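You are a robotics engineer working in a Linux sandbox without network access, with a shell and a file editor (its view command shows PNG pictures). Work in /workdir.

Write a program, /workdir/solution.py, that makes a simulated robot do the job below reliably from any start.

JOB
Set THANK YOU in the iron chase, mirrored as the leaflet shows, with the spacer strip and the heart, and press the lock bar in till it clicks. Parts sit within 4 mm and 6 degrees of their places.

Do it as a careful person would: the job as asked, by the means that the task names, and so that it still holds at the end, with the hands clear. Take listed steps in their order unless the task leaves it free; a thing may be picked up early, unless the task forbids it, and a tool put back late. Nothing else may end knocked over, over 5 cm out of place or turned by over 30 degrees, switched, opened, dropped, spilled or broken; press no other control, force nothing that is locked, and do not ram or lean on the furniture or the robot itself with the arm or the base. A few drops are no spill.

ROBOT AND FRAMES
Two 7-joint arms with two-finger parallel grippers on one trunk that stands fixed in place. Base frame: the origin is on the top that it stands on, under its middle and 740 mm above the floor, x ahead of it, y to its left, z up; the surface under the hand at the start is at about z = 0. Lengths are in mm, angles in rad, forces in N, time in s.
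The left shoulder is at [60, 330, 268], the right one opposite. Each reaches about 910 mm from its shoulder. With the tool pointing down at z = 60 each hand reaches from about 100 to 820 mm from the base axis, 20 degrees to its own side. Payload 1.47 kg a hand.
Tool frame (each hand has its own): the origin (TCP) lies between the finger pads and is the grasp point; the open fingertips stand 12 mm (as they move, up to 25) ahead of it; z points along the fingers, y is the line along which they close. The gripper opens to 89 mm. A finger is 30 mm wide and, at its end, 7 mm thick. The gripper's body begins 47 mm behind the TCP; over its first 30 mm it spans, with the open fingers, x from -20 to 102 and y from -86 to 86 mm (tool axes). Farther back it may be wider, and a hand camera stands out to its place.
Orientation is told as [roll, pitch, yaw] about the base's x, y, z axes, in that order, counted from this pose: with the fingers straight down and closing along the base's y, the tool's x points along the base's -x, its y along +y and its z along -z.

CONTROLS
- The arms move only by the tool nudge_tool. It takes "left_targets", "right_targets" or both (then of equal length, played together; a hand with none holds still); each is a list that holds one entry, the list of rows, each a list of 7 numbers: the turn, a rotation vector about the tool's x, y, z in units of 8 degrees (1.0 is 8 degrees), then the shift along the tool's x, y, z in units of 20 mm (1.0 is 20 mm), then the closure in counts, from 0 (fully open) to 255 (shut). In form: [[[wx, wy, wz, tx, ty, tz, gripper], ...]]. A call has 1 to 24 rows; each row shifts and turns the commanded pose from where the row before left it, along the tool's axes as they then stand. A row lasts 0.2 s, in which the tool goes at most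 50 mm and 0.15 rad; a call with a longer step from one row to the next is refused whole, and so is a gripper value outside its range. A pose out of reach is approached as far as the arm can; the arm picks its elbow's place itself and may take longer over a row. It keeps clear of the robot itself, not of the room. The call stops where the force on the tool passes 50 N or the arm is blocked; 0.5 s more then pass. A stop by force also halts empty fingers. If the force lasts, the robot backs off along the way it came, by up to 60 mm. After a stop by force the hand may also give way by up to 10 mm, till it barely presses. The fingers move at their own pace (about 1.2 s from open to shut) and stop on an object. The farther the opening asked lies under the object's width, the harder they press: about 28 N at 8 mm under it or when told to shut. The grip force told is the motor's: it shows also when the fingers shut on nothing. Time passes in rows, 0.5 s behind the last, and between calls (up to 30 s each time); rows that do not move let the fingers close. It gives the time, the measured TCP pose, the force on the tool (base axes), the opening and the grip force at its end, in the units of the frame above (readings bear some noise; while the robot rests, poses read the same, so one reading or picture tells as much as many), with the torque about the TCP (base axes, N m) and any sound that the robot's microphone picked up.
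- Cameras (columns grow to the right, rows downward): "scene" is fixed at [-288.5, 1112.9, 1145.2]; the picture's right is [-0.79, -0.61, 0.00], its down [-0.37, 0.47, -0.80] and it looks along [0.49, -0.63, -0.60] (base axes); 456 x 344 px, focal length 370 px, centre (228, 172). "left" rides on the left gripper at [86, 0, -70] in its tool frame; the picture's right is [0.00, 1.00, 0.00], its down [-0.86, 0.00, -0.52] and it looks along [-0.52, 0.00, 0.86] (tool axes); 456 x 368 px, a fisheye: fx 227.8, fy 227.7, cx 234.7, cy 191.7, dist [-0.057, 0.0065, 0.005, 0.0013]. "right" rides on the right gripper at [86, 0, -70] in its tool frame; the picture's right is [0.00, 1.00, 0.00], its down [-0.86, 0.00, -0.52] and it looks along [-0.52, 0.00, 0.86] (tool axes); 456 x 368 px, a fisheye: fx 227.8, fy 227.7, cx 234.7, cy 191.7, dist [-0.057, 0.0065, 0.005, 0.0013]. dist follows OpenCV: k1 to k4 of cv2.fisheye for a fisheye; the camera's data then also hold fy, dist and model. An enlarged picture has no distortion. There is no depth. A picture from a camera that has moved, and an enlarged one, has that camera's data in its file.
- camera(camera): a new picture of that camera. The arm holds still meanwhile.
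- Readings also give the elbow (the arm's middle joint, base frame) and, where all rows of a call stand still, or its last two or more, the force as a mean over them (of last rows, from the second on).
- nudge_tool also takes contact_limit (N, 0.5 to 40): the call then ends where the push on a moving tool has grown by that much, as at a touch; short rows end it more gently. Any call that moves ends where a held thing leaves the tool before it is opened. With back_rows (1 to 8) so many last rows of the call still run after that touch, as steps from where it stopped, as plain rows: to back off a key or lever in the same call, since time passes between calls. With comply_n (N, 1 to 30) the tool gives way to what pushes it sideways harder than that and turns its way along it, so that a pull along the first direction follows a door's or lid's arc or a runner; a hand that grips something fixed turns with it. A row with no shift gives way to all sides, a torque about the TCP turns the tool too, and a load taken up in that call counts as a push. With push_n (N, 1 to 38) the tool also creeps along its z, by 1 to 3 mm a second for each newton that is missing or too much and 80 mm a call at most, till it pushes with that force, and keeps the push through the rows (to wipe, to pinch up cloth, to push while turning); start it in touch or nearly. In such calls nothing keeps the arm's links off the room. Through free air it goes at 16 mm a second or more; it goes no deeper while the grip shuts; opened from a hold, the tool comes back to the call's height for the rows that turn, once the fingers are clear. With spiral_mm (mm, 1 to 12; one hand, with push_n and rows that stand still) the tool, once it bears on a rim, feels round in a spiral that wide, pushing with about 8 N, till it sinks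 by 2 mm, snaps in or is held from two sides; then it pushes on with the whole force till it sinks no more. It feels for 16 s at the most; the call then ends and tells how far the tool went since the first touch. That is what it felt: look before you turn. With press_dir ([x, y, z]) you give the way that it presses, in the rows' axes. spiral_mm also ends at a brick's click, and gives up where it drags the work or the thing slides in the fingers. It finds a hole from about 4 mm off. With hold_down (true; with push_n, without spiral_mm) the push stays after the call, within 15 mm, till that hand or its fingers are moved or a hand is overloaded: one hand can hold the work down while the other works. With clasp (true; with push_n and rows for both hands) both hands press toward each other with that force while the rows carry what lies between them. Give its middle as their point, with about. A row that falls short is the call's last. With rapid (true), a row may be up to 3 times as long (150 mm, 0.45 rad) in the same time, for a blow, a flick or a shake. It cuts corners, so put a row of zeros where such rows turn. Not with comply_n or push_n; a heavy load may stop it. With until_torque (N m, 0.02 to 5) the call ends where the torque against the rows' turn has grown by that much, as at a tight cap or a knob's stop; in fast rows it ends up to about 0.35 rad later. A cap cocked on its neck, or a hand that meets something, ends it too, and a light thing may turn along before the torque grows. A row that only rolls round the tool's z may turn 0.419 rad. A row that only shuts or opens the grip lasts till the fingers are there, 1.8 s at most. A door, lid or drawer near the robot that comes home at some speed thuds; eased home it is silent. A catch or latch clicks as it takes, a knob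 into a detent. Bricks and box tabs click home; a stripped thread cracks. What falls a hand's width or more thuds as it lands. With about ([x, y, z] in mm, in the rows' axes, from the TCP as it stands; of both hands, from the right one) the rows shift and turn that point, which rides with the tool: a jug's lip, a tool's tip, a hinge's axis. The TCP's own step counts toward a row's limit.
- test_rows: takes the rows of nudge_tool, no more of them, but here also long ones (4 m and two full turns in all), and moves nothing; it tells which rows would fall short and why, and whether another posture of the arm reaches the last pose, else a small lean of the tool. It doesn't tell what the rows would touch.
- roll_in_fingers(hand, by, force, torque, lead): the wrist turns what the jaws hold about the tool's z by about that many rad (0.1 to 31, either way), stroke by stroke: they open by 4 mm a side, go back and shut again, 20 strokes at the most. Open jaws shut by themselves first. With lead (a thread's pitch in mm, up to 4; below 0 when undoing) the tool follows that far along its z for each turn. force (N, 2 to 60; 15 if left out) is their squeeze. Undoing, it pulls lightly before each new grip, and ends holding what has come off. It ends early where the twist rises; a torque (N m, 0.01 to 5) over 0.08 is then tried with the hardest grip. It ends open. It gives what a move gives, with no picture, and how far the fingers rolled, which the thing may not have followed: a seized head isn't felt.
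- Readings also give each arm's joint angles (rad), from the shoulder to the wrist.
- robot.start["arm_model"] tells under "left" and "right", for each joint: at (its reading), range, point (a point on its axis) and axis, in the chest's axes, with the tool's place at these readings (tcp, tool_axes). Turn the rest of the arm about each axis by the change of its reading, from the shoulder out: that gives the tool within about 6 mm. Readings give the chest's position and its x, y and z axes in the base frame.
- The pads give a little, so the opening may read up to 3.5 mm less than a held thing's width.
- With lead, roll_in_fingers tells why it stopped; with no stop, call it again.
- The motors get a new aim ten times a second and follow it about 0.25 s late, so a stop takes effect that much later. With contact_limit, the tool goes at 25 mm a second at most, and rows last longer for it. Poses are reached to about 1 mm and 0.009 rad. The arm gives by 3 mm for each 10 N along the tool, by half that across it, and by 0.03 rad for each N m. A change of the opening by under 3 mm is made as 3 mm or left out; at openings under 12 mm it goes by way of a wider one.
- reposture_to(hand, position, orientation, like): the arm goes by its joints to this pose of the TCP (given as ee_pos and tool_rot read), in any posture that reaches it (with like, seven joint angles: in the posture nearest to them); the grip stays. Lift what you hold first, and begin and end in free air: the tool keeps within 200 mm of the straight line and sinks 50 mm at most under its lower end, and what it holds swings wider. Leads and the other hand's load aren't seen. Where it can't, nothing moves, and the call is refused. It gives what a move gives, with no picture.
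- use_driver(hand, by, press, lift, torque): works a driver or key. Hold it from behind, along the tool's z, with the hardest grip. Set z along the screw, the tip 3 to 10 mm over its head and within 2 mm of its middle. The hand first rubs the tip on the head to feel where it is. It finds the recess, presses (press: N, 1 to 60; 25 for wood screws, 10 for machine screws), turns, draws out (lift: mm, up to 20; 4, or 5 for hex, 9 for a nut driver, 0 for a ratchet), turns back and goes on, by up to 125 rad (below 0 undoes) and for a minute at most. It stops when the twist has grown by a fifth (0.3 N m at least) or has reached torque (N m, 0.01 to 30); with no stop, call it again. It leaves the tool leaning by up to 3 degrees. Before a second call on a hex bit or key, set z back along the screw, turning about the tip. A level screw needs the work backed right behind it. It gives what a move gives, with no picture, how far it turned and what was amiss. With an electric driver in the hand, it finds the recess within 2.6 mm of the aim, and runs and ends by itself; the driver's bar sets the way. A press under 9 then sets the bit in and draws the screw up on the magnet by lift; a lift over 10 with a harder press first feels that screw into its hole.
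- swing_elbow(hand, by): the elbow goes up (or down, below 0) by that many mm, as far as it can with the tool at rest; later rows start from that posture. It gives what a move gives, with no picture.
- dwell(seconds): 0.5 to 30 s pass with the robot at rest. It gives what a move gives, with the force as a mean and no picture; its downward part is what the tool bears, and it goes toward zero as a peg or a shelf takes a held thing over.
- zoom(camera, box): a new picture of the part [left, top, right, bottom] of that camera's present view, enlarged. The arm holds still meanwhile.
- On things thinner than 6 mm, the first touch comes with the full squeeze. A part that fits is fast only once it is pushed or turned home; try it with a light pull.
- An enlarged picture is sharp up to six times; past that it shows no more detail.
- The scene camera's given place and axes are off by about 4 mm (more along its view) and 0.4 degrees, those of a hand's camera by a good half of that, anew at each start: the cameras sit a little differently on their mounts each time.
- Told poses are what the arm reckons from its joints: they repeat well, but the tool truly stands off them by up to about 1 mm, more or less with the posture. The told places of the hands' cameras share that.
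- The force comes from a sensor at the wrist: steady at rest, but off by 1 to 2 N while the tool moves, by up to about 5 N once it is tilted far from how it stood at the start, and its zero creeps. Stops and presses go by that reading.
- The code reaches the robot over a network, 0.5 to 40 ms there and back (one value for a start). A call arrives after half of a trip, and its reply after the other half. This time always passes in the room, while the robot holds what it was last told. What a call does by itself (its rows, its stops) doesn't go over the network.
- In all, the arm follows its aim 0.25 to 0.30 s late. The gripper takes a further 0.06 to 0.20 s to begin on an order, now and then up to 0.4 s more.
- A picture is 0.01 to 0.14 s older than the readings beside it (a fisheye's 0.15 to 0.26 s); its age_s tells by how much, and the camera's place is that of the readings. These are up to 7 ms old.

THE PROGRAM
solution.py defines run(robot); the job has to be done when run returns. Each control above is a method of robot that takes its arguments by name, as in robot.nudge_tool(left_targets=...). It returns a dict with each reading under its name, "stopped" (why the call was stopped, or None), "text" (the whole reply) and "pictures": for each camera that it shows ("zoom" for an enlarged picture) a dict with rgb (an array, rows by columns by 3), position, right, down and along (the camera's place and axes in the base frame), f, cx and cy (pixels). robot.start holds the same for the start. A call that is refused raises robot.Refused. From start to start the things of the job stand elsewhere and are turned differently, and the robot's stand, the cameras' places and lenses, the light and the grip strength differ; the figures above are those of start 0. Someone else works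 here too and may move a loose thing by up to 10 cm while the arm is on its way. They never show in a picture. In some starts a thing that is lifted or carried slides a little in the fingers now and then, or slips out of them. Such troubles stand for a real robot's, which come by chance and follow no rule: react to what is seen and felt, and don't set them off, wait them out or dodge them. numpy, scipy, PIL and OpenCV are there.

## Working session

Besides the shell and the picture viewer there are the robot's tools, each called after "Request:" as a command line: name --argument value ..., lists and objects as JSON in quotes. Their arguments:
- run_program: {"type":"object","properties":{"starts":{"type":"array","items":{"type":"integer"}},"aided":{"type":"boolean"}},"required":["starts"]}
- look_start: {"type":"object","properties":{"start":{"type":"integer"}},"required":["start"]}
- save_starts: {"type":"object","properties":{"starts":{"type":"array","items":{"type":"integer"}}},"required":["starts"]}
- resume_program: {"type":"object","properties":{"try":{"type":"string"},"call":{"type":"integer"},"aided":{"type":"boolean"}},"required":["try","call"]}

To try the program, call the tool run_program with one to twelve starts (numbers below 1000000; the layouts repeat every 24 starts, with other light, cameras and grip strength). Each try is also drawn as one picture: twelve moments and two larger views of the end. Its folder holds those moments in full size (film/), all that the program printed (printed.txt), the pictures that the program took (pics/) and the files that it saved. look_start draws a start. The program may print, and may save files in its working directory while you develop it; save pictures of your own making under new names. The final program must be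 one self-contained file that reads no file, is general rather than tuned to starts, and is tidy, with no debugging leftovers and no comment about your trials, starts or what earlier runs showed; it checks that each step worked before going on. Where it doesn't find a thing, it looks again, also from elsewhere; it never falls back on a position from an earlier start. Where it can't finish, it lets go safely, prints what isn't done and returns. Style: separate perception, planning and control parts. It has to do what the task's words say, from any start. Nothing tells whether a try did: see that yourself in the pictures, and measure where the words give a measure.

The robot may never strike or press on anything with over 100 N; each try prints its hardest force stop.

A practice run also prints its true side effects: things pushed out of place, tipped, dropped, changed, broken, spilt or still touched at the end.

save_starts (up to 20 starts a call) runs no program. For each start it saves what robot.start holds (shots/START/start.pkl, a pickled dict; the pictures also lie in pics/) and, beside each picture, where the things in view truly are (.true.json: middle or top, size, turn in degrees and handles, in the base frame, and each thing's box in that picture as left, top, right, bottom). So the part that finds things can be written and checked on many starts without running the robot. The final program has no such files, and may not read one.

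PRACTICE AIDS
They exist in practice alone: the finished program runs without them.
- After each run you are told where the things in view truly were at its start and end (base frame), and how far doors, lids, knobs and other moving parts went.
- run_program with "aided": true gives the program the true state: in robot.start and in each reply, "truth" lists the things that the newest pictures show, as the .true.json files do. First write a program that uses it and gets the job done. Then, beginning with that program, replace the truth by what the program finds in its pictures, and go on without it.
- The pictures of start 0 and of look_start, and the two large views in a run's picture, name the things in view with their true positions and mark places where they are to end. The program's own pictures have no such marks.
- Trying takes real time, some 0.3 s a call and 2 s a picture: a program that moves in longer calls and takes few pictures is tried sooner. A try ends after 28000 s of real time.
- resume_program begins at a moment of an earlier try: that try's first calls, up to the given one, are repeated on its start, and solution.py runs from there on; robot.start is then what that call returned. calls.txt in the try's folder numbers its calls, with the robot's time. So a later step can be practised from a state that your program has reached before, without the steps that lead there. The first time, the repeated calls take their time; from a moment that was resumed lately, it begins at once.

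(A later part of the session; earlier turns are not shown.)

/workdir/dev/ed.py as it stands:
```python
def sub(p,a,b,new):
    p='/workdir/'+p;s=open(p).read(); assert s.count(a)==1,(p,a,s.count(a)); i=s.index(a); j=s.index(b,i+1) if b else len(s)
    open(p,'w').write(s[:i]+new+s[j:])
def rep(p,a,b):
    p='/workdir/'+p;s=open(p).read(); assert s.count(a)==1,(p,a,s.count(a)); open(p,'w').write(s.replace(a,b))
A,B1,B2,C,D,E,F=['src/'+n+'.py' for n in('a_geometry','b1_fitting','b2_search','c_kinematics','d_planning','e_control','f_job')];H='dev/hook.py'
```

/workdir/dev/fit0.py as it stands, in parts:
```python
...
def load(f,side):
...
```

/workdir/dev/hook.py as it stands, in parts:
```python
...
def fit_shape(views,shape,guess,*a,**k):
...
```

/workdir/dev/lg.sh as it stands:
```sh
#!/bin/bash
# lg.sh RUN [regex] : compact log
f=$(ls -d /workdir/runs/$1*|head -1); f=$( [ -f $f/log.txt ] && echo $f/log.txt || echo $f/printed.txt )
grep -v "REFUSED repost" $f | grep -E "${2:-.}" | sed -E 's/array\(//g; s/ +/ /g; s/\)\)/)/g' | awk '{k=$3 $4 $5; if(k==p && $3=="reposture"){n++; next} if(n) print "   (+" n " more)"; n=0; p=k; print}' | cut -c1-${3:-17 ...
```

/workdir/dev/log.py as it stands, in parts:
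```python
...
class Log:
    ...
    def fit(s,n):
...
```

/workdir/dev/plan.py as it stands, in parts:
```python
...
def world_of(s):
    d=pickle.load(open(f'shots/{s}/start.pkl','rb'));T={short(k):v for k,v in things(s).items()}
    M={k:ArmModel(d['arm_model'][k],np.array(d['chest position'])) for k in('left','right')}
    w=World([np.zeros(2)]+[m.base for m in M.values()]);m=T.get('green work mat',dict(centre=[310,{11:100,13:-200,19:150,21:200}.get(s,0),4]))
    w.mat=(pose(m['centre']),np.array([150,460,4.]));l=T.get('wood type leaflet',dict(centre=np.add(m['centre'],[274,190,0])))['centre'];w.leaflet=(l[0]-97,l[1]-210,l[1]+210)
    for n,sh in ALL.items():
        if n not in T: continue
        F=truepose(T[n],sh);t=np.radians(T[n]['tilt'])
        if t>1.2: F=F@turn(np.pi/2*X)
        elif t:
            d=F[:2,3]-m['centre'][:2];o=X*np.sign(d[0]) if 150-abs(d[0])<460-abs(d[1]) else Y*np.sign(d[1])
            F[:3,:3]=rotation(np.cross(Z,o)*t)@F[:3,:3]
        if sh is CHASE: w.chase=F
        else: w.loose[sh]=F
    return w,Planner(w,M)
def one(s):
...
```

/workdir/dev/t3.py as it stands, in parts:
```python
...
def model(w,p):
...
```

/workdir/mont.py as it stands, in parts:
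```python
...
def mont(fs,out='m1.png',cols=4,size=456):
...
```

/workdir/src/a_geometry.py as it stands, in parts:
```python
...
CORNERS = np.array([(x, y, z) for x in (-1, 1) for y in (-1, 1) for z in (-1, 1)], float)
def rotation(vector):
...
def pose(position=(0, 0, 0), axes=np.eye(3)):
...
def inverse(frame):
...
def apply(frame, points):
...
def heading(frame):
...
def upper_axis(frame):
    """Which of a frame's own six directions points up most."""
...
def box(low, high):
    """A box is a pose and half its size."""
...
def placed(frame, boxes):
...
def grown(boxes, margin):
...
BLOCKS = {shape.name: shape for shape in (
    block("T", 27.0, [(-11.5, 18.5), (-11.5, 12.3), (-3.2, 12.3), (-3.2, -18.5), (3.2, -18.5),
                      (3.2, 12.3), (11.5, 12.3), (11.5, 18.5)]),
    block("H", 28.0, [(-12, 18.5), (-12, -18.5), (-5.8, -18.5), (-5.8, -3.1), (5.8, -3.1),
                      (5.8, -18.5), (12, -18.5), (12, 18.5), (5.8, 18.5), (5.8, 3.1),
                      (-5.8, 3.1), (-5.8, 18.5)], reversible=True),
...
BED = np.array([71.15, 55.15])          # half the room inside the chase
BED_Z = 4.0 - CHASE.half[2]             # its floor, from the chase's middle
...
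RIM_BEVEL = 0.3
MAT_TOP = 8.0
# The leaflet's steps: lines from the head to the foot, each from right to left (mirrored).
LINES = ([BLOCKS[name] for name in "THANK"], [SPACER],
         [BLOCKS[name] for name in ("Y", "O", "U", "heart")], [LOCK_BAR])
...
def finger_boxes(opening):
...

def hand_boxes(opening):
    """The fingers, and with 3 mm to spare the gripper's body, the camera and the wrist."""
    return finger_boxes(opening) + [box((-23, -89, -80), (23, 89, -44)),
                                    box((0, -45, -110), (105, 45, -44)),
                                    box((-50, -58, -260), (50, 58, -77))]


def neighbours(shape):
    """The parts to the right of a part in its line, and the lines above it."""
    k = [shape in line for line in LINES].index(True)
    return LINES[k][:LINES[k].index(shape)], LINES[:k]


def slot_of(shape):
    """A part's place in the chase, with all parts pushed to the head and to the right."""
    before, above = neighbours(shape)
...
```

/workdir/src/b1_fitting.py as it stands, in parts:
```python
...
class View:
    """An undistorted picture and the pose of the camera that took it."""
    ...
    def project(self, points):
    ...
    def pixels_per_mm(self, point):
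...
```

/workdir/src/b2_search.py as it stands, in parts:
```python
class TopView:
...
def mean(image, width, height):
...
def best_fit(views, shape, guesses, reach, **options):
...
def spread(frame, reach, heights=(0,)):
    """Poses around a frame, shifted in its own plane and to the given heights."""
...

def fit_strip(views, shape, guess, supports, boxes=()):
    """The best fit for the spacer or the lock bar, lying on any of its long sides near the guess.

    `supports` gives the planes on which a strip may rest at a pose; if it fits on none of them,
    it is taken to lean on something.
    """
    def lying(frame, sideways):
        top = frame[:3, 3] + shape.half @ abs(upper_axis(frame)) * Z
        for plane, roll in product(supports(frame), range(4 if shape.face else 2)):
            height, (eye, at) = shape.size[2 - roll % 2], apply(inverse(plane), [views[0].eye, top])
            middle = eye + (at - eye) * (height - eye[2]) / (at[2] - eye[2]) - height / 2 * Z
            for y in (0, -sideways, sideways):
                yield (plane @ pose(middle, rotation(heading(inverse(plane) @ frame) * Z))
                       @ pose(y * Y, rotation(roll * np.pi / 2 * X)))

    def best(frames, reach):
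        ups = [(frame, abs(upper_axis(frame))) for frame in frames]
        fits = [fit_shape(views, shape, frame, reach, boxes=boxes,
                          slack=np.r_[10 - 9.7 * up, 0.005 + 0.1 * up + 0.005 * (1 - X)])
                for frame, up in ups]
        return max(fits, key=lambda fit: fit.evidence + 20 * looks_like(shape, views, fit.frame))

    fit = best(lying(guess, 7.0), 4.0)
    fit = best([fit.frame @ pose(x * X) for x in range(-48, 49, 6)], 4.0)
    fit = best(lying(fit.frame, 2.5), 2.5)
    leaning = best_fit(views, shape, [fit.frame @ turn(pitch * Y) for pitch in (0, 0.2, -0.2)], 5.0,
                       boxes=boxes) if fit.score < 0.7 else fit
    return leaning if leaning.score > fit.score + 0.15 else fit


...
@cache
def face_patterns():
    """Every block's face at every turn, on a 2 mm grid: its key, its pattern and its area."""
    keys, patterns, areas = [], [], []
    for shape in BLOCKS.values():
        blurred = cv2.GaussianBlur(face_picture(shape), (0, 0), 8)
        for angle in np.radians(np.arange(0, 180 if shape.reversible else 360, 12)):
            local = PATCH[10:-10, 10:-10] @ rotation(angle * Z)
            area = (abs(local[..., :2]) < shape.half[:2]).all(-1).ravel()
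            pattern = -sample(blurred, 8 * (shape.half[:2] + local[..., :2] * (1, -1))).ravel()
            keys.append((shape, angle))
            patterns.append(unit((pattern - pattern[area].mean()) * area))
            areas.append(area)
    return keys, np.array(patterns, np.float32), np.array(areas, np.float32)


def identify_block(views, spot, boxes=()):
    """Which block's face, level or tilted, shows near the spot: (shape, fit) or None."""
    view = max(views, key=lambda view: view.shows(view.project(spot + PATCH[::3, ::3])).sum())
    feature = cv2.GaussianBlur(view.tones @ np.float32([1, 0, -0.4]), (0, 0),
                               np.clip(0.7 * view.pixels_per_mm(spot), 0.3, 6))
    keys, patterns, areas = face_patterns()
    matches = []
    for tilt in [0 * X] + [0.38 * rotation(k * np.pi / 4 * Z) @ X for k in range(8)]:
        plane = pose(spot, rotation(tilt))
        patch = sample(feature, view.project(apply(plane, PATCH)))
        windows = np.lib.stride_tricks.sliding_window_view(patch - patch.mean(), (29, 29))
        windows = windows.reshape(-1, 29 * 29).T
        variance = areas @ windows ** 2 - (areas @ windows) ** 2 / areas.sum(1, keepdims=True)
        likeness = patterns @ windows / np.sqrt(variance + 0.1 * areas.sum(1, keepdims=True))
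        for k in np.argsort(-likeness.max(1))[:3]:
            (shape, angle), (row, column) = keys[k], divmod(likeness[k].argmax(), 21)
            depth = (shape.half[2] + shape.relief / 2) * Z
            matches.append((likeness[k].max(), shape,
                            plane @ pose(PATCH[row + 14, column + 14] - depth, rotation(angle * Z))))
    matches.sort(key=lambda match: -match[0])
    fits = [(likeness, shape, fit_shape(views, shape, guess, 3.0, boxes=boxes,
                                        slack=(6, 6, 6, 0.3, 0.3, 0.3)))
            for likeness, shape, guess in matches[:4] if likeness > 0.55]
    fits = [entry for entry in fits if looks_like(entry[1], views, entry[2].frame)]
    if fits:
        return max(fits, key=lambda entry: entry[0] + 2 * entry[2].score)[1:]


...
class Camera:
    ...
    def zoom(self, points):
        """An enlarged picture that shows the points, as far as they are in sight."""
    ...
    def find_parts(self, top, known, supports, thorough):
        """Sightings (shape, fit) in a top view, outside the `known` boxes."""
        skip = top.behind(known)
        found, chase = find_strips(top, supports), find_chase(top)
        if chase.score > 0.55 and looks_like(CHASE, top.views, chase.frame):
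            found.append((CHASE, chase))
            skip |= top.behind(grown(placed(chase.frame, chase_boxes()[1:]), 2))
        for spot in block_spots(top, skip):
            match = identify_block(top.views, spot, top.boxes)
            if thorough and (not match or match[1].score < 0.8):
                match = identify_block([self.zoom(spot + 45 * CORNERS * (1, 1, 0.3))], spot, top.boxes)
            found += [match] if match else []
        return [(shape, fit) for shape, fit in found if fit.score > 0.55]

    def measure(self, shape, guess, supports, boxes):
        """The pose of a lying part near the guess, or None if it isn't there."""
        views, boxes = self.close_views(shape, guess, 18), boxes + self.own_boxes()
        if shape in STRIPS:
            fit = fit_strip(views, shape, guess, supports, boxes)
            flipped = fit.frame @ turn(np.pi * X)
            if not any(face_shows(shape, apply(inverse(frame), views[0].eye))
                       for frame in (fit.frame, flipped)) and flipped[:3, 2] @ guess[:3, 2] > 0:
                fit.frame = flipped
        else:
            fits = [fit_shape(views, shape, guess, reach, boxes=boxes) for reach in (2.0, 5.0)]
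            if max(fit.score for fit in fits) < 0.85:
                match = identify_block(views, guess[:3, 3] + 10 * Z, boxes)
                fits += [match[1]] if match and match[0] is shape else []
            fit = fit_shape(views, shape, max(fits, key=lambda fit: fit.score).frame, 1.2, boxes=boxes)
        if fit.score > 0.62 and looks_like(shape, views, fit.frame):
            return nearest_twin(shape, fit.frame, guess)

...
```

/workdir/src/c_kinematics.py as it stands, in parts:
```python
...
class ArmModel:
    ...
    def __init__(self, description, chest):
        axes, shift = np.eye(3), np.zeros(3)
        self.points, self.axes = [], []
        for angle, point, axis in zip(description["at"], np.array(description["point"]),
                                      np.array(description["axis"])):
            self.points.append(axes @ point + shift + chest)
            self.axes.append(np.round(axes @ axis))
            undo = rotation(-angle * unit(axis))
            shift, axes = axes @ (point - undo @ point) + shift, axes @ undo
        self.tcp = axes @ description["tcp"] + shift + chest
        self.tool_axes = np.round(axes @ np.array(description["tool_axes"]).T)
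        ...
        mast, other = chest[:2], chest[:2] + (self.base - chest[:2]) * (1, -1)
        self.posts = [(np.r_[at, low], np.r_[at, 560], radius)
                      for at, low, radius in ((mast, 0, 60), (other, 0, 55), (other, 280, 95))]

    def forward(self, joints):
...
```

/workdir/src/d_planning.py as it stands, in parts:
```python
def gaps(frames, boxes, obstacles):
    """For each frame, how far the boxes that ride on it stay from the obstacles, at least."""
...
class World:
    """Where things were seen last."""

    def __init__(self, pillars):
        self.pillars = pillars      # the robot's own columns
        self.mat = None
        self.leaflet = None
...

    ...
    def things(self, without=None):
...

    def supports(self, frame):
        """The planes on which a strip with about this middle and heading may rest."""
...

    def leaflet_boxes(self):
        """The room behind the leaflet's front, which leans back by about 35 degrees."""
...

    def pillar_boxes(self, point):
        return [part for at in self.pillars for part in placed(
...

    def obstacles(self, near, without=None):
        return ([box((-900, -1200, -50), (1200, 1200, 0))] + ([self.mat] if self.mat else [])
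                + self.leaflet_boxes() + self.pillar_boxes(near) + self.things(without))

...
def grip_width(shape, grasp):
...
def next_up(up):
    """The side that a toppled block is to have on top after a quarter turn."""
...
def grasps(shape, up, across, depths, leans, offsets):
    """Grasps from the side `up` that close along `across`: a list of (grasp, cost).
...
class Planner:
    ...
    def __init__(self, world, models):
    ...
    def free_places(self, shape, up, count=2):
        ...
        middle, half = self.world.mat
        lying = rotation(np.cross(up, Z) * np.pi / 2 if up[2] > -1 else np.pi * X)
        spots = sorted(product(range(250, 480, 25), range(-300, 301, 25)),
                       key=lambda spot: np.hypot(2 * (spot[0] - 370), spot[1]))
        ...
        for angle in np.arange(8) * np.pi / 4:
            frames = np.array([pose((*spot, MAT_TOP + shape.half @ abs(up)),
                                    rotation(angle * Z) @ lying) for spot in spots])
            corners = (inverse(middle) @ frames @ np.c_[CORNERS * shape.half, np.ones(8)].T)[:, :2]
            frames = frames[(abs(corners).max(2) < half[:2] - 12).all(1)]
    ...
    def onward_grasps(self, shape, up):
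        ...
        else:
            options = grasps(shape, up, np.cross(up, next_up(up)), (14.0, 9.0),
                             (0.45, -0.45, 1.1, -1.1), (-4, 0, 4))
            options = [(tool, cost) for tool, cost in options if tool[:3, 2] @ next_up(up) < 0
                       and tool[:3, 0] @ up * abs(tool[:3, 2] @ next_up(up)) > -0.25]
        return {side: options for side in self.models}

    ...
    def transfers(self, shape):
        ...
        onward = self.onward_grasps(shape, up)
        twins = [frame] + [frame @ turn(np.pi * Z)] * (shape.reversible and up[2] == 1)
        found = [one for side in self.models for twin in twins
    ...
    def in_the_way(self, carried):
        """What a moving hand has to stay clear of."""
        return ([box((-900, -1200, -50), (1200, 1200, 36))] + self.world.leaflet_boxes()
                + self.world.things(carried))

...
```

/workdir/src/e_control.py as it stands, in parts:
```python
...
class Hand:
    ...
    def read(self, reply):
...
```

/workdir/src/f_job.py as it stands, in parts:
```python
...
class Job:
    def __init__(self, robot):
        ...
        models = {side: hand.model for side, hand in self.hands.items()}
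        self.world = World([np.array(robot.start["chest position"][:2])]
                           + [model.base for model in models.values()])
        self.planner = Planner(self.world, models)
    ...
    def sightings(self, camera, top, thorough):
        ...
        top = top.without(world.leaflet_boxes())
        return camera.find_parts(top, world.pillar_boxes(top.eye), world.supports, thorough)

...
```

```bash
cd /workdir && dev/lg.sh 017_start2 "measure|Again|world|SEATED|chase" 200 | head -48
```

```text
#23 37s world [510. 148. 362.] chase (205.1,138.6,16.7 y-94.8 T6.2) missing ['L'] off []
#26 44s chase 0.83 563 (206.6,140.4,16.4 y-95.0 T6.0) true(207,140,17.0 y-95 T6) [-1.98 1.24 -0.41 r[-0.3 0.7 -0.3]]
#32 60s measure T True 0.96 (224.7,587.4,18.4 y-41.2 T0.6) true(226,587,18.4 y-41 T0) vs guess [0.08 1.85 0.80 r[ 0.1 -0.3 0.1]]
#40 71s chase 0.70 453 (206.1,142.8,15.5 y-95.5 T6.0) true(207,140,17.0 y-95 T6) [-2.32 -0.76 -0.93 r[-0. -0.1 -0.4]]
#50 85s measure T True 0.91 (234.3,84.5,24.3 y-95.1 T5.8) true(235,83,24.4 y-95 T6) vs guess [-2.50 0.25 1.84 r[-0.1 -0.5 0.4]]
#50 85s SEATED T [-2.7 0. ]
#57 102s measure H True 0.95 (357.7,-21.8,17.8 y124.4 T0.3) true(359,-22,18.4 y124 T0) vs guess [-0.21 1.03 0.59 r[3.3 0.4 1.1]]
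#65 113s chase 0.87 438 (206.4,140.6,16.6 y-95.0 T6.0) true(207,140,17.0 y-95 T6) [2.18 0.66 1.08 r[ 0. -0.1 0.4]]
#75 128s measure H True 0.90 (236.0,107.6,24.4 y-95.0 T5.8) true(236,107,24.4 y-95 T6) vs guess [-0.01 -1.10 0.46 r[-0.1 -0.4 0.1]]
#75 128s SEATED H [-0.1 -1.1]
#78 136s measure A True 0.92 (199.1,338.0,15.0 y-43.7 T14.5) true(200,338,15.3 y-43 T15) vs guess [-0.94 -0.54 -3.44 r[ 0.9 0.7 -0. ]]
#86 145s chase 0.76 527 (205.5,141.0,16.1 y-95.0 T6.0) true(207,140,17.0 y-95 T6) [-0.31 -1.01 -0.39 r[ 0. -0.2 0.1]]
#96 160s measure A False 0.53 (238.0,132.0,26.5 y-96.3 T7.6) true(238,136,25.4 y-95 T6) vs guess [4.88 -0.03 2.51 r[ 0.5 -4.9 -0.8]]
Again: the A is not where it was.
#102 167s world [510. 148. 362.] chase (205.5,141.0,16.1 y-95.0 T6.0) missing ['A', 'L'] off []
#161 208s world [510. 148. 362.] chase (205.5,141.0,16.1 y-95.0 T6.0) missing ['L'] off [('A', '(225.3,133.9,13.7 y-96.5 T24.6)', 'true(238,136,25.4 y-95 T6)')]
Again: no way to take the A.
#167 218s world [510. 148. 362.] chase (205.5,141.0,16.1 y-95.0 T6.0) missing ['A', 'L'] off []
#226 261s world [510. 148. 362.] chase (205.5,141.0,16.1 y-95.0 T6.0) missing [] off [('A', '(225.0,134.0,12.5 y-96.7 T24.8)', 'true(238,136,25.4 y-95 T6)')]
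Again: no way to take the A.
#232 272s world [510. 148. 362.] chase (205.5,141.0,16.1 y-95.0 T6.0) missing ['A'] off []
#296 317s world [510. 148. 362.] chase (325.1,-392.2,12.1 y-91.7 T11.3) missing [] off []
#300 327s measure A True 0.84 (237.9,136.9,25.0 y-94.9 T6.0) true(238,136,25.4 y-95 T6) vs guess [-3.03 6.30 9.11 r[ 8.2 -2. 1. ]]
#308 338s chase 0.34 418 (329.2,-387.9,9.6 y-91.9 T11.3) true(207,140,17.0 y-95 T6) [-4.82 3.88 -1.97 r[-0. -0. -0.2]]
Again: the chase is not where it was.
#321 363s world [510. 148. 362.] chase (325.1,-392.2,12.1 y-91.7 T11.3) missing [] off []
#380 401s world [510. 148. 362.] chase (204.2,138.0,16.4 y-94.9 T6.1) missing [] off []
#383 409s chase 0.87 520 (205.6,140.3,17.4 y-94.9 T6.1) true(207,140,17.0 y-95 T6) [-2.50 1.36 0.84 r[-0.1 0.9 -0.1]]
#386 416s measure A True 0.93 (374.5,-1.2,17.6 y-1.4 T0.3) true(375,-2,18.4 y-1 T0) vs guess [-0.16 -0.21 -0.10 r[ 0.4 -0.3 -1.4]]
#394 426s chase 0.83 440 (205.9,140.1,16.5 y-95.0 T6.1) true(206,140,17.0 y-95 T6) [0.24 0.22 -0.95 r[ 0. -0.1 -0.1]]
#404 441s measure A True 0.89 (238.2,136.4,24.8 y-94.7 T6.1) true(238,136,25.4 y-95 T6) vs guess [-0.39 -0.96 0.38 r[ 0. -1.1 0.3]]
#404 441s SEATED A [-0.7 -1.1]
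#407 445s measure N True 0.94 (274.2,300.7,18.1 y-93.8 T0.4) true(275,300,18.4 y-94 T0) vs guess [-0.51 2.49 5.80 r[ 1. -5.2 -0.1]]
#415 454s chase 0.79 345 (206.0,140.2,16.5 y-94.9 T6.1) true(206,140,17.0 y-95 T6) [-0.12 0.08 0.02 r[ 0. -0.2 0.1]]
#425 469s measure N True 0.91 (241.3,166.0,25.0 y-95.2 T6.4) true(241,166,25.4 y-95 T6) vs guess [-0.43 -0.57 0.06 r[ 0.4 -1.1 -0.1]]
#425 469s SEATED N [-0.7 -0.7]
#431 484s measure K False 0.32 (328.3,419.9,12.0 y174.4 T10.0) true(335,421,18.4 y163 T0) vs guess [2.12 -0.71 -2.14 r[-3.9 -2.4 12.3]]
Again: the K is not where it was.
#439 493s world [510. 148. 362.] chase (206.0,140.2,16.5 y-94.9 T6.1) missing ['K'] off []
#496 528s world [510. 148. 362.] chase (206.0,140.2,16.5 y-94.9 T6.1) missing [] off []
#501 541s measure K True 0.94 (335.8,422.1,18.1 y162.7 T0.6) true(335,421,18.4 y163 T0) vs guess [-3.30 -4.26 3.63 r[-8.6 6.2 -0. ]]
#506 548s ! nudge_ stopped in row 5 (left hand): the held thing left the tool; the commanded pose is now the measured one [0.1, -0.6, -0.1]
Again: the K slipped out.
#513 559s world [510. 148. 362.] chase (206.0,140.2,16.5 y-94.9 T6.1) missing ['K'] off []
#572 592s world [510. 148. 362.] chase (206.0,140.2,16.5 y-94.9 T6.1) missing [] off []
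#578 609s measure K True 0.94 (341.4,416.5,17.9 y155.1 T0.4) true(341,415,18.4 y155 T0) vs guess [-0.66 -4.89 7.31 r[-6.3 -0.8 -0. ]]
#584 619s ! nudge_ stopped in row 15 (left hand): the held thing left the tool; the commanded pose is now the measured one [0.0, -0.6, 0.1]
Again: the K slipped out.
```

```bash
cd /workdir && sed -i 's/\* (shape.reversible and up\[2\] == 1)/* int(shape.reversible and up[2] == 1)/' src/d_planning.py && python3 dev/t13.py 2>&1 | sed -E 's/array|np.float64//g'; cat dev/v.py; cd dev; python3 v.py 017_start2 40 96 300 431
```

```text
2 (191.0,474.0,5.0 y93.0 T90.0) ((537.0), (130.0), (550.0)) []
154 [('left', (12.3), True), ('left', (12.3), True), ('left', (12.3), True)]
15 (452.0,622.0,16.0 y87.0 T90.0) ((491.0), (195.0), (615.0)) []
170 [('left', (6.6), True), ('left', (6.6), True), ('left', (6.6), True)]
19 (168.0,600.0,18.4 y19.0 T0.0) (487.0, 180.0, 600.0) [('A', '(220.0,521.0,18.4 y-98.0 T0.0)'), ('O', '(162.0,498.0,18.4 y-22.0 T0.0)')]
0 []
T
  ('right', (2.9), ([0., 1., 0.]), ([ 0.89, 57.4 ]), ([-0.45, 39.72]))
  ('left', (0.7), ([0., 0., 1.]), ([ 0.  , 43.16]), False)
T
  ('left', (9.6), ([-1., -0., -0.]), ([ 0.64, 49.58]), ([ 0.64, 49.58]))
  ('left', (6.1), ([-1., -0., -0.]), ([ 0.  , 47.58]), ([ 0.  , 47.58]))
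  ('left', (6.1), ([-1., -0., -0.]), ([ 0.  , 47.58]), ([ 0.  , 47.58]))
  ('left', (6.1), ([-1., -0., -0.]), ([ 0.  , 47.58]), ([ 0.  , 47.58]))
T
  NONE
heart
  ('left', (6.1), ([0., 1., 0.]), ([ 0.  , 62.58]), ([ 0.  , 62.58]))
  ('left', (6.1), ([0., 1., 0.]), ([ 0.  , 62.58]), ([ 0.  , 62.58]))
  ('left', (6.1), ([0., 1., 0.]), ([ 0.  , 62.58]), ([ 0.  , 62.58]))
  ('left', (6.1), ([0., 1., 0.]), ([ 0.  , 62.58]), ([ 0.  , 62.58]))
heart
  ('left', (6.1), ([-1., -0., -0.]), ([ 0.  , 74.08]), ([ 0.  , 74.08]))
  ('left', (6.1), ([-1., -0., -0.]), ([ 0.  , 74.08]), ([ 0.  , 74.08]))
  ('left', (6.1), ([-1., -0., -0.]), ([ 0.  , 74.08]), ([ 0.  , 74.08]))
  ('left', (6.1), ([-1., -0., -0.]), ([ 0.  , 74.08]), ([ 0.  , 74.08]))
heart
  ('left', (-2.1), ([-0., -0., -1.]), ([-0.43, 37.46]), ([ 0.9 , 40.82]))
  ('left', (6.1), ([1., 0., 0.]), ([ 0.  , 74.08]), ([ 0.  , 74.08]))
  ('left', (6.1), ([1., 0., 0.]), ([ 0.  , 74.08]), ([ 0.  , 74.08]))
  ('left', (6.1), ([1., 0., 0.]), ([ 0.  , 74.08]), ([ 0.  , 74.08]))
from log import *
L=Log(sys.argv[1]);ims=[]
for n in map(int,sys.argv[2:]):
    e=L.fit(n)
    for k in e[1]:
        v=L.view(k); im=drawfit(v,SH[e[2]],e[3],k=2,boxes=e[6]); cv2.putText(im,f'{k} {e[0]} {e[2]} {e[4]:.2f}',(5,40),0,1.2,(0,0,255),3); ims.append(im)
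mont(ims,'/workdir/m1.png',4 if len(ims)>6 else 3 if len(ims)>4 else len(ims),400 if len(ims)>6 or len(ims)==4 else 500)
```

View /workdir/m1.png

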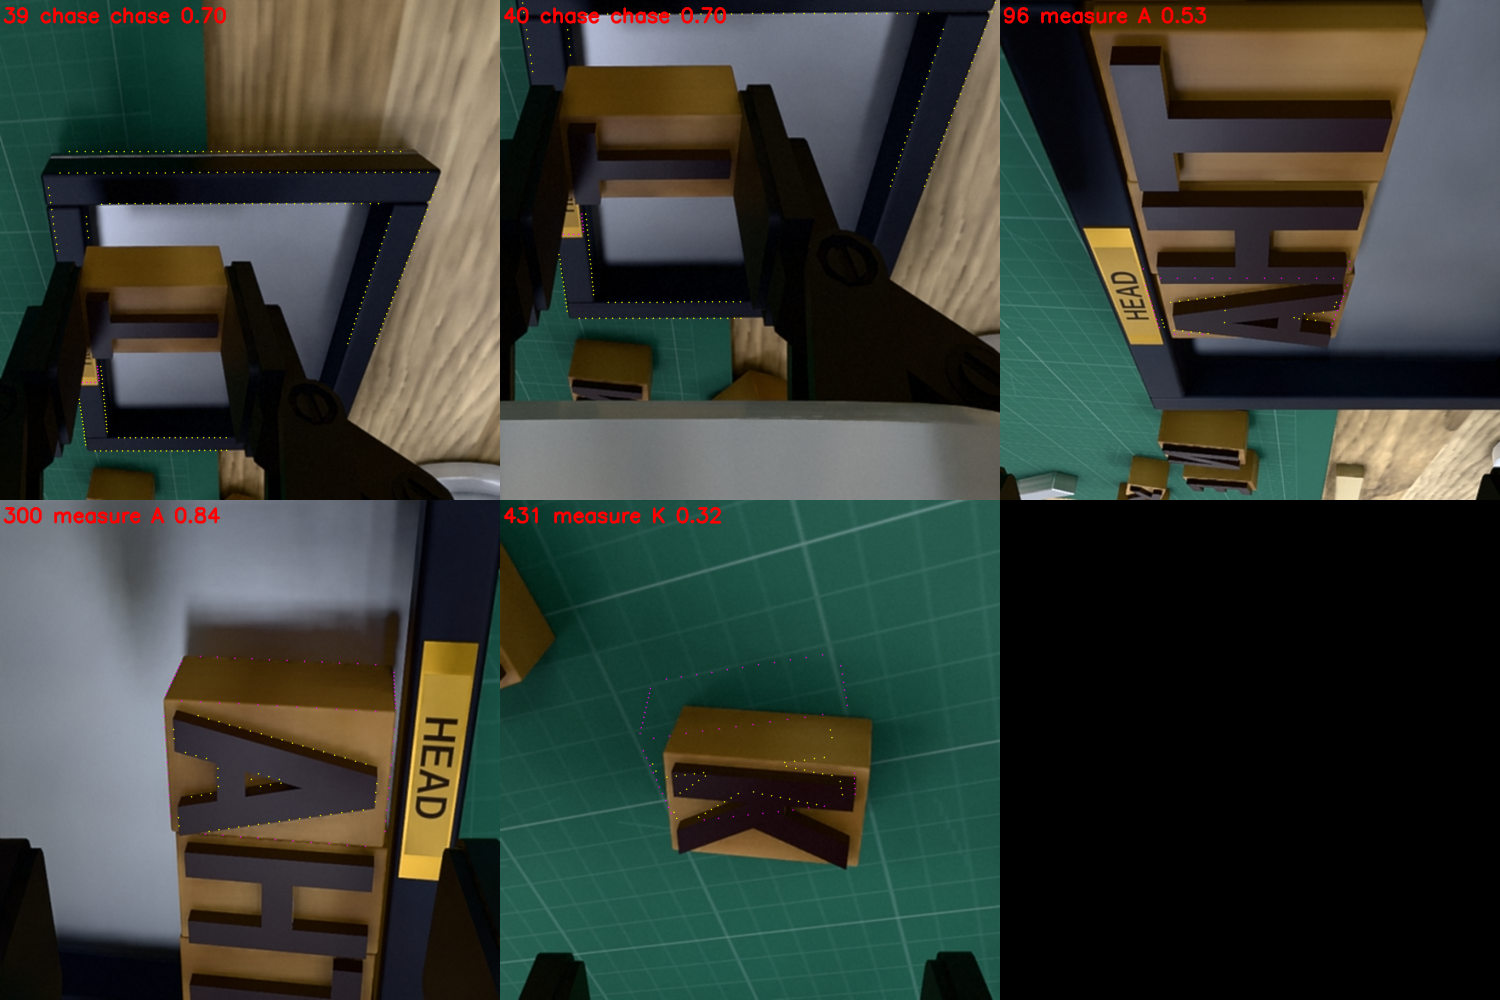

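```bash
cd /workdir && cat > dev/t14.py <<'E'
exec(open('dev/lib.py').read())
ims=[]
for s in (2,11,14,21,7,3):
    f=glob.glob(f'shots/{s}/pics/*scene*.png')[0];j=json.load(open(f[:-4]+'.json'));im=cv2.imread(f)
    j=pickle.load(open(f'shots/{s}/start.pkl','rb'))['pictures']['scene'];v=View(j)
    k=4;im=cv2.resize(im,None,fx=k,fy=k,interpolation=cv2.INTER_CUBIC)
    for z in (0,50,100,150,200):
        P=np.array([(x,y,z) for x,y in ((50,42),(50,-42),(-50,-42),(-50,42))]);u=((v.project(P)+.5)*k).astype(np.int32)
        cv2.polylines(im,[u],True,(0,255,255),1);cv2.line(im,tuple(u[0].tolist()),tuple(u[1].tolist()),(0,0,255),2)
    c=((v.project(np.array([0,0,90.]))+.5)*k).astype(int);r=int(190*v.pixels_per_mm(np.zeros(3))*k)
    im=cv2.copyMakeBorder(im,r,r,r,r,0)[c[1]:c[1]+2*r,c[0]:c[0]+2*r];ims.append(cv2.resize((255*(im/255.)**.7).astype(np.uint8),(450,450)))
mont(ims,'/workdir/m1.png',3,450)
E
python3 dev/t14.py
```

```text
(no output)
```

View /workdir/m1.png

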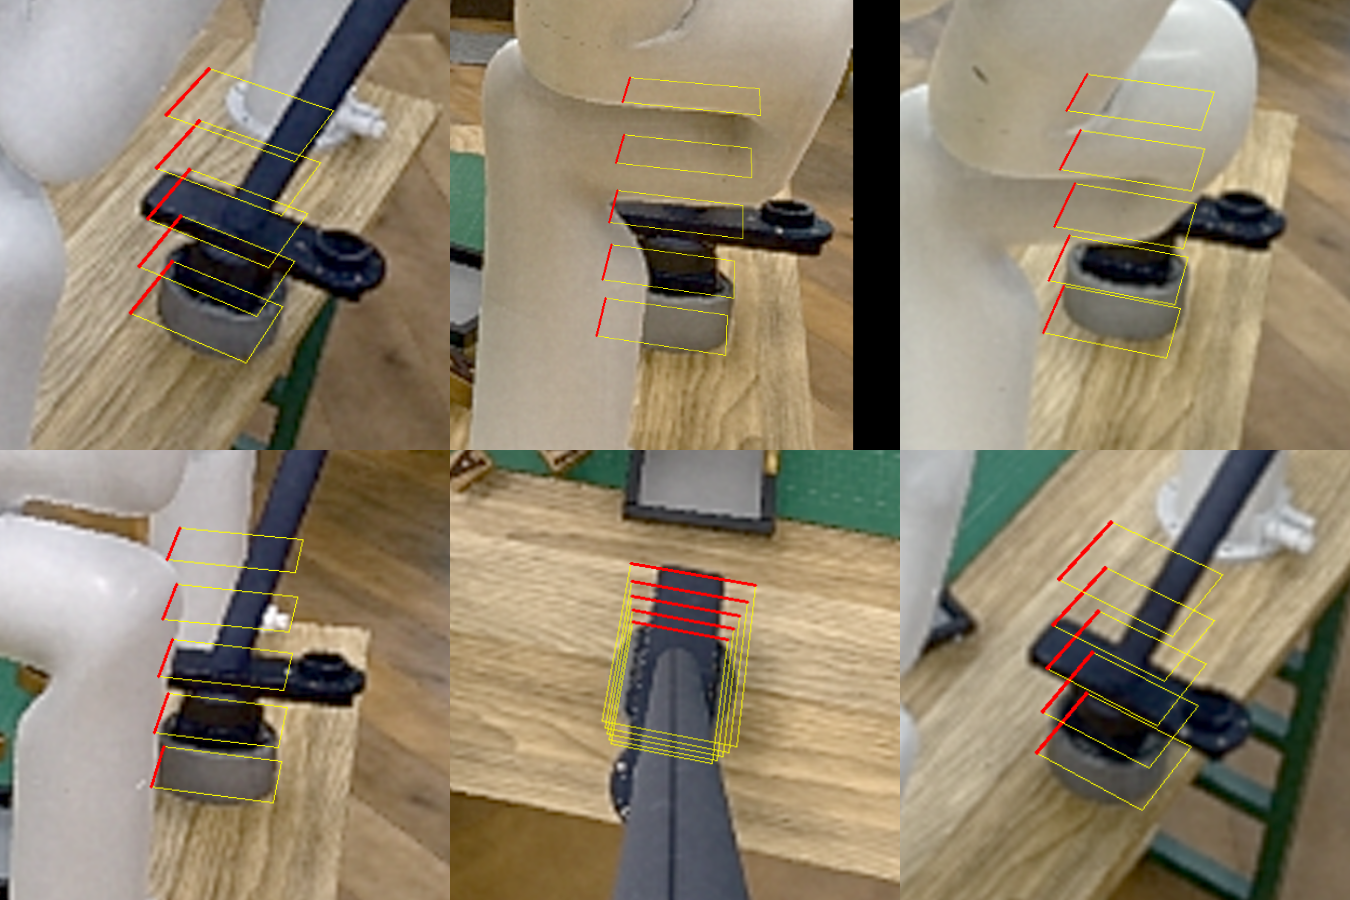

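```bash
cd /workdir/dev && cat > e4.py <<'E'
from ed import *
sub(A,'''def hand_boxes(opening):''','''def neighbours''','''def hand_boxes(opening):
    """The fingers, and with a little to spare the gripper's body, the camera and the wrist."""
    width = max(opening / 2 + 44, 58)
    return finger_boxes(opening) + [box((-23, -width, -80), (23, width, -44)),
                                    box((0, -45, -110), (105, 45, -44)),
                                    box((-50, -58, -260), (50, 58, -77))]


def lying(shape, up):
    """A part's pose on the plane z = 0 with its side `up` on top."""
    return pose(shape.half @ abs(up) * Z,
                rotation(np.cross(up, Z) * np.pi / 2 if up[2] > -1 else np.pi * X))


''')
rep(C,'''        self.posts = [(np.r_[at, low], np.r_[at, 560], radius)
                      for at, low, radius in ((mast, 0, 60), (other, 0, 55), (other, 280, 95))]
''','''        self.posts = [(np.r_[at, low], np.r_[at, high], radius) for at, low, high, radius in (
            (mast, 0, 85, 50), (mast, 0, 600, 25), (other, 0, 280, 55), (other, 280, 560, 95))]
''')
rep(D,'''    def __init__(self, pillars):
        self.pillars = pillars      # the robot's own columns
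''','''    def __init__(self, columns):
        self.columns = columns      # where the arms stand
''')
sub(D,'''    def pillar_boxes(self''','''    def obstacles(self''','''    def robot_boxes(self, point):
        """The robot's mast, and its round columns as they face the point."""
        mast = [box((-110, -46, 0), (46, 46, 105)), box((-150, -18, 0), (18, 18, 600))]
        return mast + [part for at in self.columns for part in placed(
            pose((*at, 0), rotation(np.arctan2(*(point[:2] - at)[::-1]) * Z)),
            [box((-64, -45, 0), (64, 45, 14)), box((-50, -42, 0), (50, 42, 330))])]

''')
rep(D,"self.pillar_boxes(near)","self.robot_boxes(near)")
rep(F,"world.pillar_boxes(top.eye)","world.robot_boxes(top.eye)")
rep(F,'''World([np.array(robot.start["chest position"][:2])]
                           + [model.base for model in models.values()])''','''World([model.base for model in models.values()])''')
sub(D,'''    def supports(self''','''    def leaflet_boxes''','''    def supports(self, shape, frame):
        """The planes on which a part with about this middle and heading may rest."""
        if self.chase is not None and all(abs(inverse(self.chase) @ frame)[:2, 3] < BED):
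            return [self.chase @ pose(BED_Z * Z)]
        level = pose(frame[:3, 3] * (1, 1, 0), rotation(heading(frame) * Z))
        middle, half = self.mat
        if shape.relief:
            inside = min(half[:2] - abs(inverse(middle) @ level)[:2, 3])
            return [pose(MAT_TOP * Z)] * int(inside > -8) + [level] * int(inside < 8)
        steps = np.arange(-70, 71, 5)
        points = apply(inverse(middle) @ level, np.outer(steps, X))
        on_mat = steps[(abs(points[:, :2]) < half[:2]).all(1)]
        if len(on_mat) < 2:
            return [level]
        slope = MAT_TOP / (70 + abs(on_mat).min())
        tipped = level @ pose(70 * slope * Z, rotation(-slope * np.sign(on_mat.mean()) * Y))
        return [pose(MAT_TOP * Z)] * int(abs(on_mat).min() < 15) + [tipped] * (len(on_mat) < 18)

''')
rep(D,'''        lying = rotation(np.cross(up, Z) * np.pi / 2 if up[2] > -1 else np.pi * X)
''','')
rep(D,'''            frames = np.array([pose((*spot, MAT_TOP + shape.half @ abs(up)),
                                    rotation(angle * Z) @ lying) for spot in spots])
''','''            frames = np.array([pose((*spot, MAT_TOP), rotation(angle * Z))
                               for spot in spots]) @ lying(shape, up)
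''')
rep(D,'''            options = grasps(shape, up, np.cross(up, next_up(up)), (14.0, 9.0),
                             (0.45, -0.45, 1.1, -1.1), (-4, 0, 4))
            options = [(tool, cost) for tool, cost in options if tool[:3, 2] @ next_up(up) < 0
                       and tool[:3, 0] @ up * abs(tool[:3, 2] @ next_up(up)) > -0.25]
        return''','''            options = grasps(shape, up, np.cross(up, next_up(up)), (26.0, 21.0, 16.0, 12.0, 8.0),
                             (0.6, -0.6, 0.97, -0.97), (-8, -4, 0, 4, 8, 14, -14, 20, -20))
            options = [(tool, cost) for tool, cost in sorted(options, key=lambda one: one[1])
                       if tool[:3, 2] @ next_up(up) < 0 and gaps(
                           [lying(shape, side) @ tool for side in (up, next_up(up))],
                           hand_boxes(grip_width(shape, tool) + 7), [TABLE]).min() > 2.5][:12]
        return''')
rep(D,"return ([box((-900, -1200, -50), (1200, 1200, 0))] + ([self.mat]","return ([TABLE] + ([self.mat]")
rep(D,'''        return ([box((-900, -1200, -50), (1200, 1200, 36))] + self.world.leaflet_boxes()
                + self.world.things(carried))''','''        return grown([TABLE], 36) + self.world.leaflet_boxes() + self.world.things(carried)''')
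rep(A,'''MAT_TOP = 8.0
''','''MAT_TOP = 8.0
TABLE = box((-900, -1200, -50), (1200, 1200, 0))
''')
# --- resting fits
sub(B2,'''def fit_strip(views''','''    def best(frames''','''def settled(shape, frame, up, plane, eye):
    """The pose on a plane, side `up` on top, that looks from the eye about like the frame."""
    top = frame[:3, 3] + shape.half @ abs(upper_axis(frame)) * Z
    eye, top = apply(inverse(plane), [eye, top])
    x, y, _ = eye + (top - eye) * (2 * shape.half @ abs(up) - eye[2]) / (top[2] - eye[2])
    return plane @ pose((x, y, 0), rotation(heading(inverse(plane) @ frame) * Z)) @ lying(shape, up)


def fit_block(views, shape, guess, supports, boxes):
    """The best fit for a block near the guess: level on its support, unless tilted fits better."""
    rests = [settled(shape, guess, Z, plane, views[0].eye) for plane in supports(shape, guess)]
    level = best_fit(views, shape, rests, 3.0, boxes=boxes, slack=(6, 6, 1, 0.01, 0.01, 0.3))
    if level.score < 0.8:
        level = best_fit(views, shape, [frame for rest in rests for frame in spread(rest, 3.5)], 2.5,
                         boxes=boxes, slack=(6, 6, 1, 0.01, 0.01, 0.3))
    free = best_fit(views, shape, [guess, level.frame], 3.0, boxes=boxes,
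                    slack=(6, 6, 6, 0.3, 0.3, 0.3))
    return free if free.score > level.score + 0.04 else level


def fit_strip(views, shape, guess, supports, boxes=()):
    """The best fit for the spacer or the lock bar, lying on any of its long sides near the guess.

    `supports` gives the planes on which a part may rest at a pose; if it fits on none of them,
    it is taken to lean on something.
    """
    def rests(frame, sideways):
        for plane, up in product(supports(shape, frame), (Z, Y, -Z, -Y)[:4 if shape.face else 2]):
            for y in (0, -sideways, sideways):
                yield settled(shape, frame, up, plane, views[0].eye) @ pose(y * np.cross(up, X))

''')
rep(B2,"best(lying(guess, 7.0), 4.0)","best(rests(guess, 7.0), 4.0)")
rep(B2,"best(lying(fit.frame, 2.5), 2.5)","best(rests(fit.frame, 2.5), 2.5)")
rep(B2,"def identify_block(views, spot, boxes=()):","def identify_block(views, spot, supports, boxes, only=None):")
rep(B2,'''    keys, patterns, areas = face_patterns()
''','''    keys, patterns, areas = face_patterns(only)
''')
rep(B2,'''def face_patterns():
    """Every block's face at every turn, on a 2 mm grid: its key, its pattern and its area."""
    keys, patterns, areas = [], [], []
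    for shape in BLOCKS.values():''','''def face_patterns(only):
    """One or every block's face at every turn, on a 2 mm grid: its key, pattern and area."""
    keys, patterns, areas = [], [], []
    for shape in [only] if only else BLOCKS.values():''')
rep(B2,'''    fits = [(likeness, shape, fit_shape(views, shape, guess, 3.0, boxes=boxes,
                                        slack=(6, 6, 6, 0.3, 0.3, 0.3)))
''','''    fits = [(likeness, shape, fit_block(views, shape, guess, supports, boxes))
''')
rep(B2,'''identify_block(top.views, spot, top.boxes)
            if thorough and (not match or match[1].score < 0.8):
                match = identify_block([self.zoom(spot + 45 * CORNERS * (1, 1, 0.3))], spot, top.boxes)''','''identify_block(top.views, spot, supports, top.boxes)
            if thorough and (not match or match[1].score < 0.8):
                view = self.zoom(spot + 45 * CORNERS * (1, 1, 0.3))
                match = identify_block([view], spot, supports, top.boxes)''')
rep(B2,'''            fits = [fit_shape(views, shape, guess, reach, boxes=boxes) for reach in (2.0, 5.0)]
            if max(fit.score for fit in fits) < 0.85:
                match = identify_block(views, guess[:3, 3] + 10 * Z, boxes)
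                fits += [match[1]] if match and match[0] is shape else []
''','''            fits = [fit_block(views, shape, guess, supports, boxes)]
            if fits[0].score < 0.85:
                match = identify_block(views, guess[:3, 3] * (1, 1, 0) + 29 * Z, supports, boxes, shape)
                fits += [match[1]] if match else []
''')
s=open('plan.py').read().replace("World([np.zeros(2)]+[m.base for m in M.values()])","World([m.base for m in M.values()])");open('plan.py','w').write(s)
E
python3 e4.py; cd ..; python3 dev/t13.py 2>&1 | sed -E 's/array|np.float64//g'; cat dev/t4.py; cat dev/t6.py
```

```text
2 (191.0,474.0,5.0 y93.0 T90.0) ((537.0), (130.0), (550.0)) []
154 [('left', (12.3), True), ('left', (12.3), True), ('left', (12.3), True)]
15 (452.0,622.0,16.0 y87.0 T90.0) ((491.0), (195.0), (615.0)) []
2 [('left', (2.0), False), ('left', (2.0), False)]
19 (168.0,600.0,18.4 y19.0 T0.0) (487.0, 180.0, 600.0) [('A', '(220.0,521.0,18.4 y-98.0 T0.0)'), ('O', '(162.0,498.0,18.4 y-22.0 T0.0)')]
50 [('left', (5.6), False), ('left', (5.6), False), ('left', (5.6), False)]
T
  ('left', (7.0), ([0., 1., 0.]), ([ 0.  , 62.58]), ([ 0.  , 62.58]))
  ('left', (-1.5), ([0., 1., 0.]), ([-0.56, 47.5 ]), ([ 0.83, 39.76]))
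  ('left', (0.7), ([0., 0., 1.]), ([ 0.  , 43.16]), False)
T
  ('left', (10.7), ([-1., -0., -0.]), ([ 0.64, 49.58]), ([ 0.64, 49.58]))
  ('left', (-1.1), ([-1., -0., -0.]), ([-0.56, 41.5 ]), ([ 0.83, 39.08]))
  ('left', (0.7), ([0., 0., 1.]), ([ 0.  , 43.16]), False)
T
  NONE
heart
  ('left', (-1.5), ([0., 1., 0.]), ([-0.56, 45.12]), ([ 0.83, 38.13]))
  ('right', (1.1), ([0., 0., 1.]), ([ 0.  , 43.16]), False)
heart
  ('left', (-1.5), ([-1., -0., -0.]), ([-0.56, 58.  ]), ([ 0.83, 39.08]))
  ('right', (0.6), ([0., 0., 1.]), ([ 0.  , 43.16]), False)
heart
  ('left', (-1.9), ([-0., -0., -1.]), ([-0.56, 38.5 ]), ([ 0.83, 39.83]))
  ('left', (-1.5), ([1., 0., 0.]), ([-0.56, 58.  ]), ([ 0.83, 39.08]))
  ('right', (0.6), ([0., 0., 1.]), ([ 0.  , 43.16]), False)
import os;os.environ['OMP_NUM_THREADS']='1';os.environ['OPENBLAS_NUM_THREADS']='1'
from lib import *
cv2.setNumThreads(1)
D=survey_logs()
def one(s):
  T=D[s][1];w=World([]);t=time.time()
  tops=[TopView(vs,(10,vs[0].eye[1]-270),(620,vs[0].eye[1]+270)) for vs in D[s][0]]
  w.mat=find_mat(tops);w.leaflet=find_leaflet(tops,w.mat);r=[]
  for top in tops: r+=find_strips(top.without(w.leaflet_boxes()),w.supports)
  o=[]
  for sh,f in r:
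    G=truepose(T[sh.name],sh)
    o.append(f"{sh.name[0]}{f.score:.2f}/{f.count} d{np.linalg.norm((f.frame-G)[:2,3]):.0f} T{np.degrees(np.arccos(f.frame[2,2])):.0f}/{T[sh.name]['tilt']}")
  return f'{s} {time.time()-t:.0f}s '+' | '.join(o)
from multiprocessing import Pool
print(*Pool(2).map(one,sorted(D)),sep='\n')
from log import *
import re
for run in sys.argv[1:]:
  l=Log(run)
  for line in open(l.dir+'/printed.txt'):
    m=re.match(r'#(\d+) \S+ (measure (.+?) True|chase) (0\.\d+).*? \((.+?),(.+?),(.+?) y(.+?) T(.+?)\) true\((.+?),(.+?),(.+?) y',line)
    if not m: continue
    n=int(m[1]);p=np.array([float(m[i]) for i in (5,6,7)]);t=np.array([float(m[i]) for i in (10,11,12)])
    if float(m[4])<.75: continue
    T=l.vs[n][5]
    print(n,(m[3] or 'chase').ljust(6),m[4],'tool',T[:3,3].round(),f'yaw {np.degrees(np.arctan2(-T[0,1],T[1,1])):.0f}','err base',p-t,'tool',T[:3,:3].T@(p-t),'T',m[9])
```

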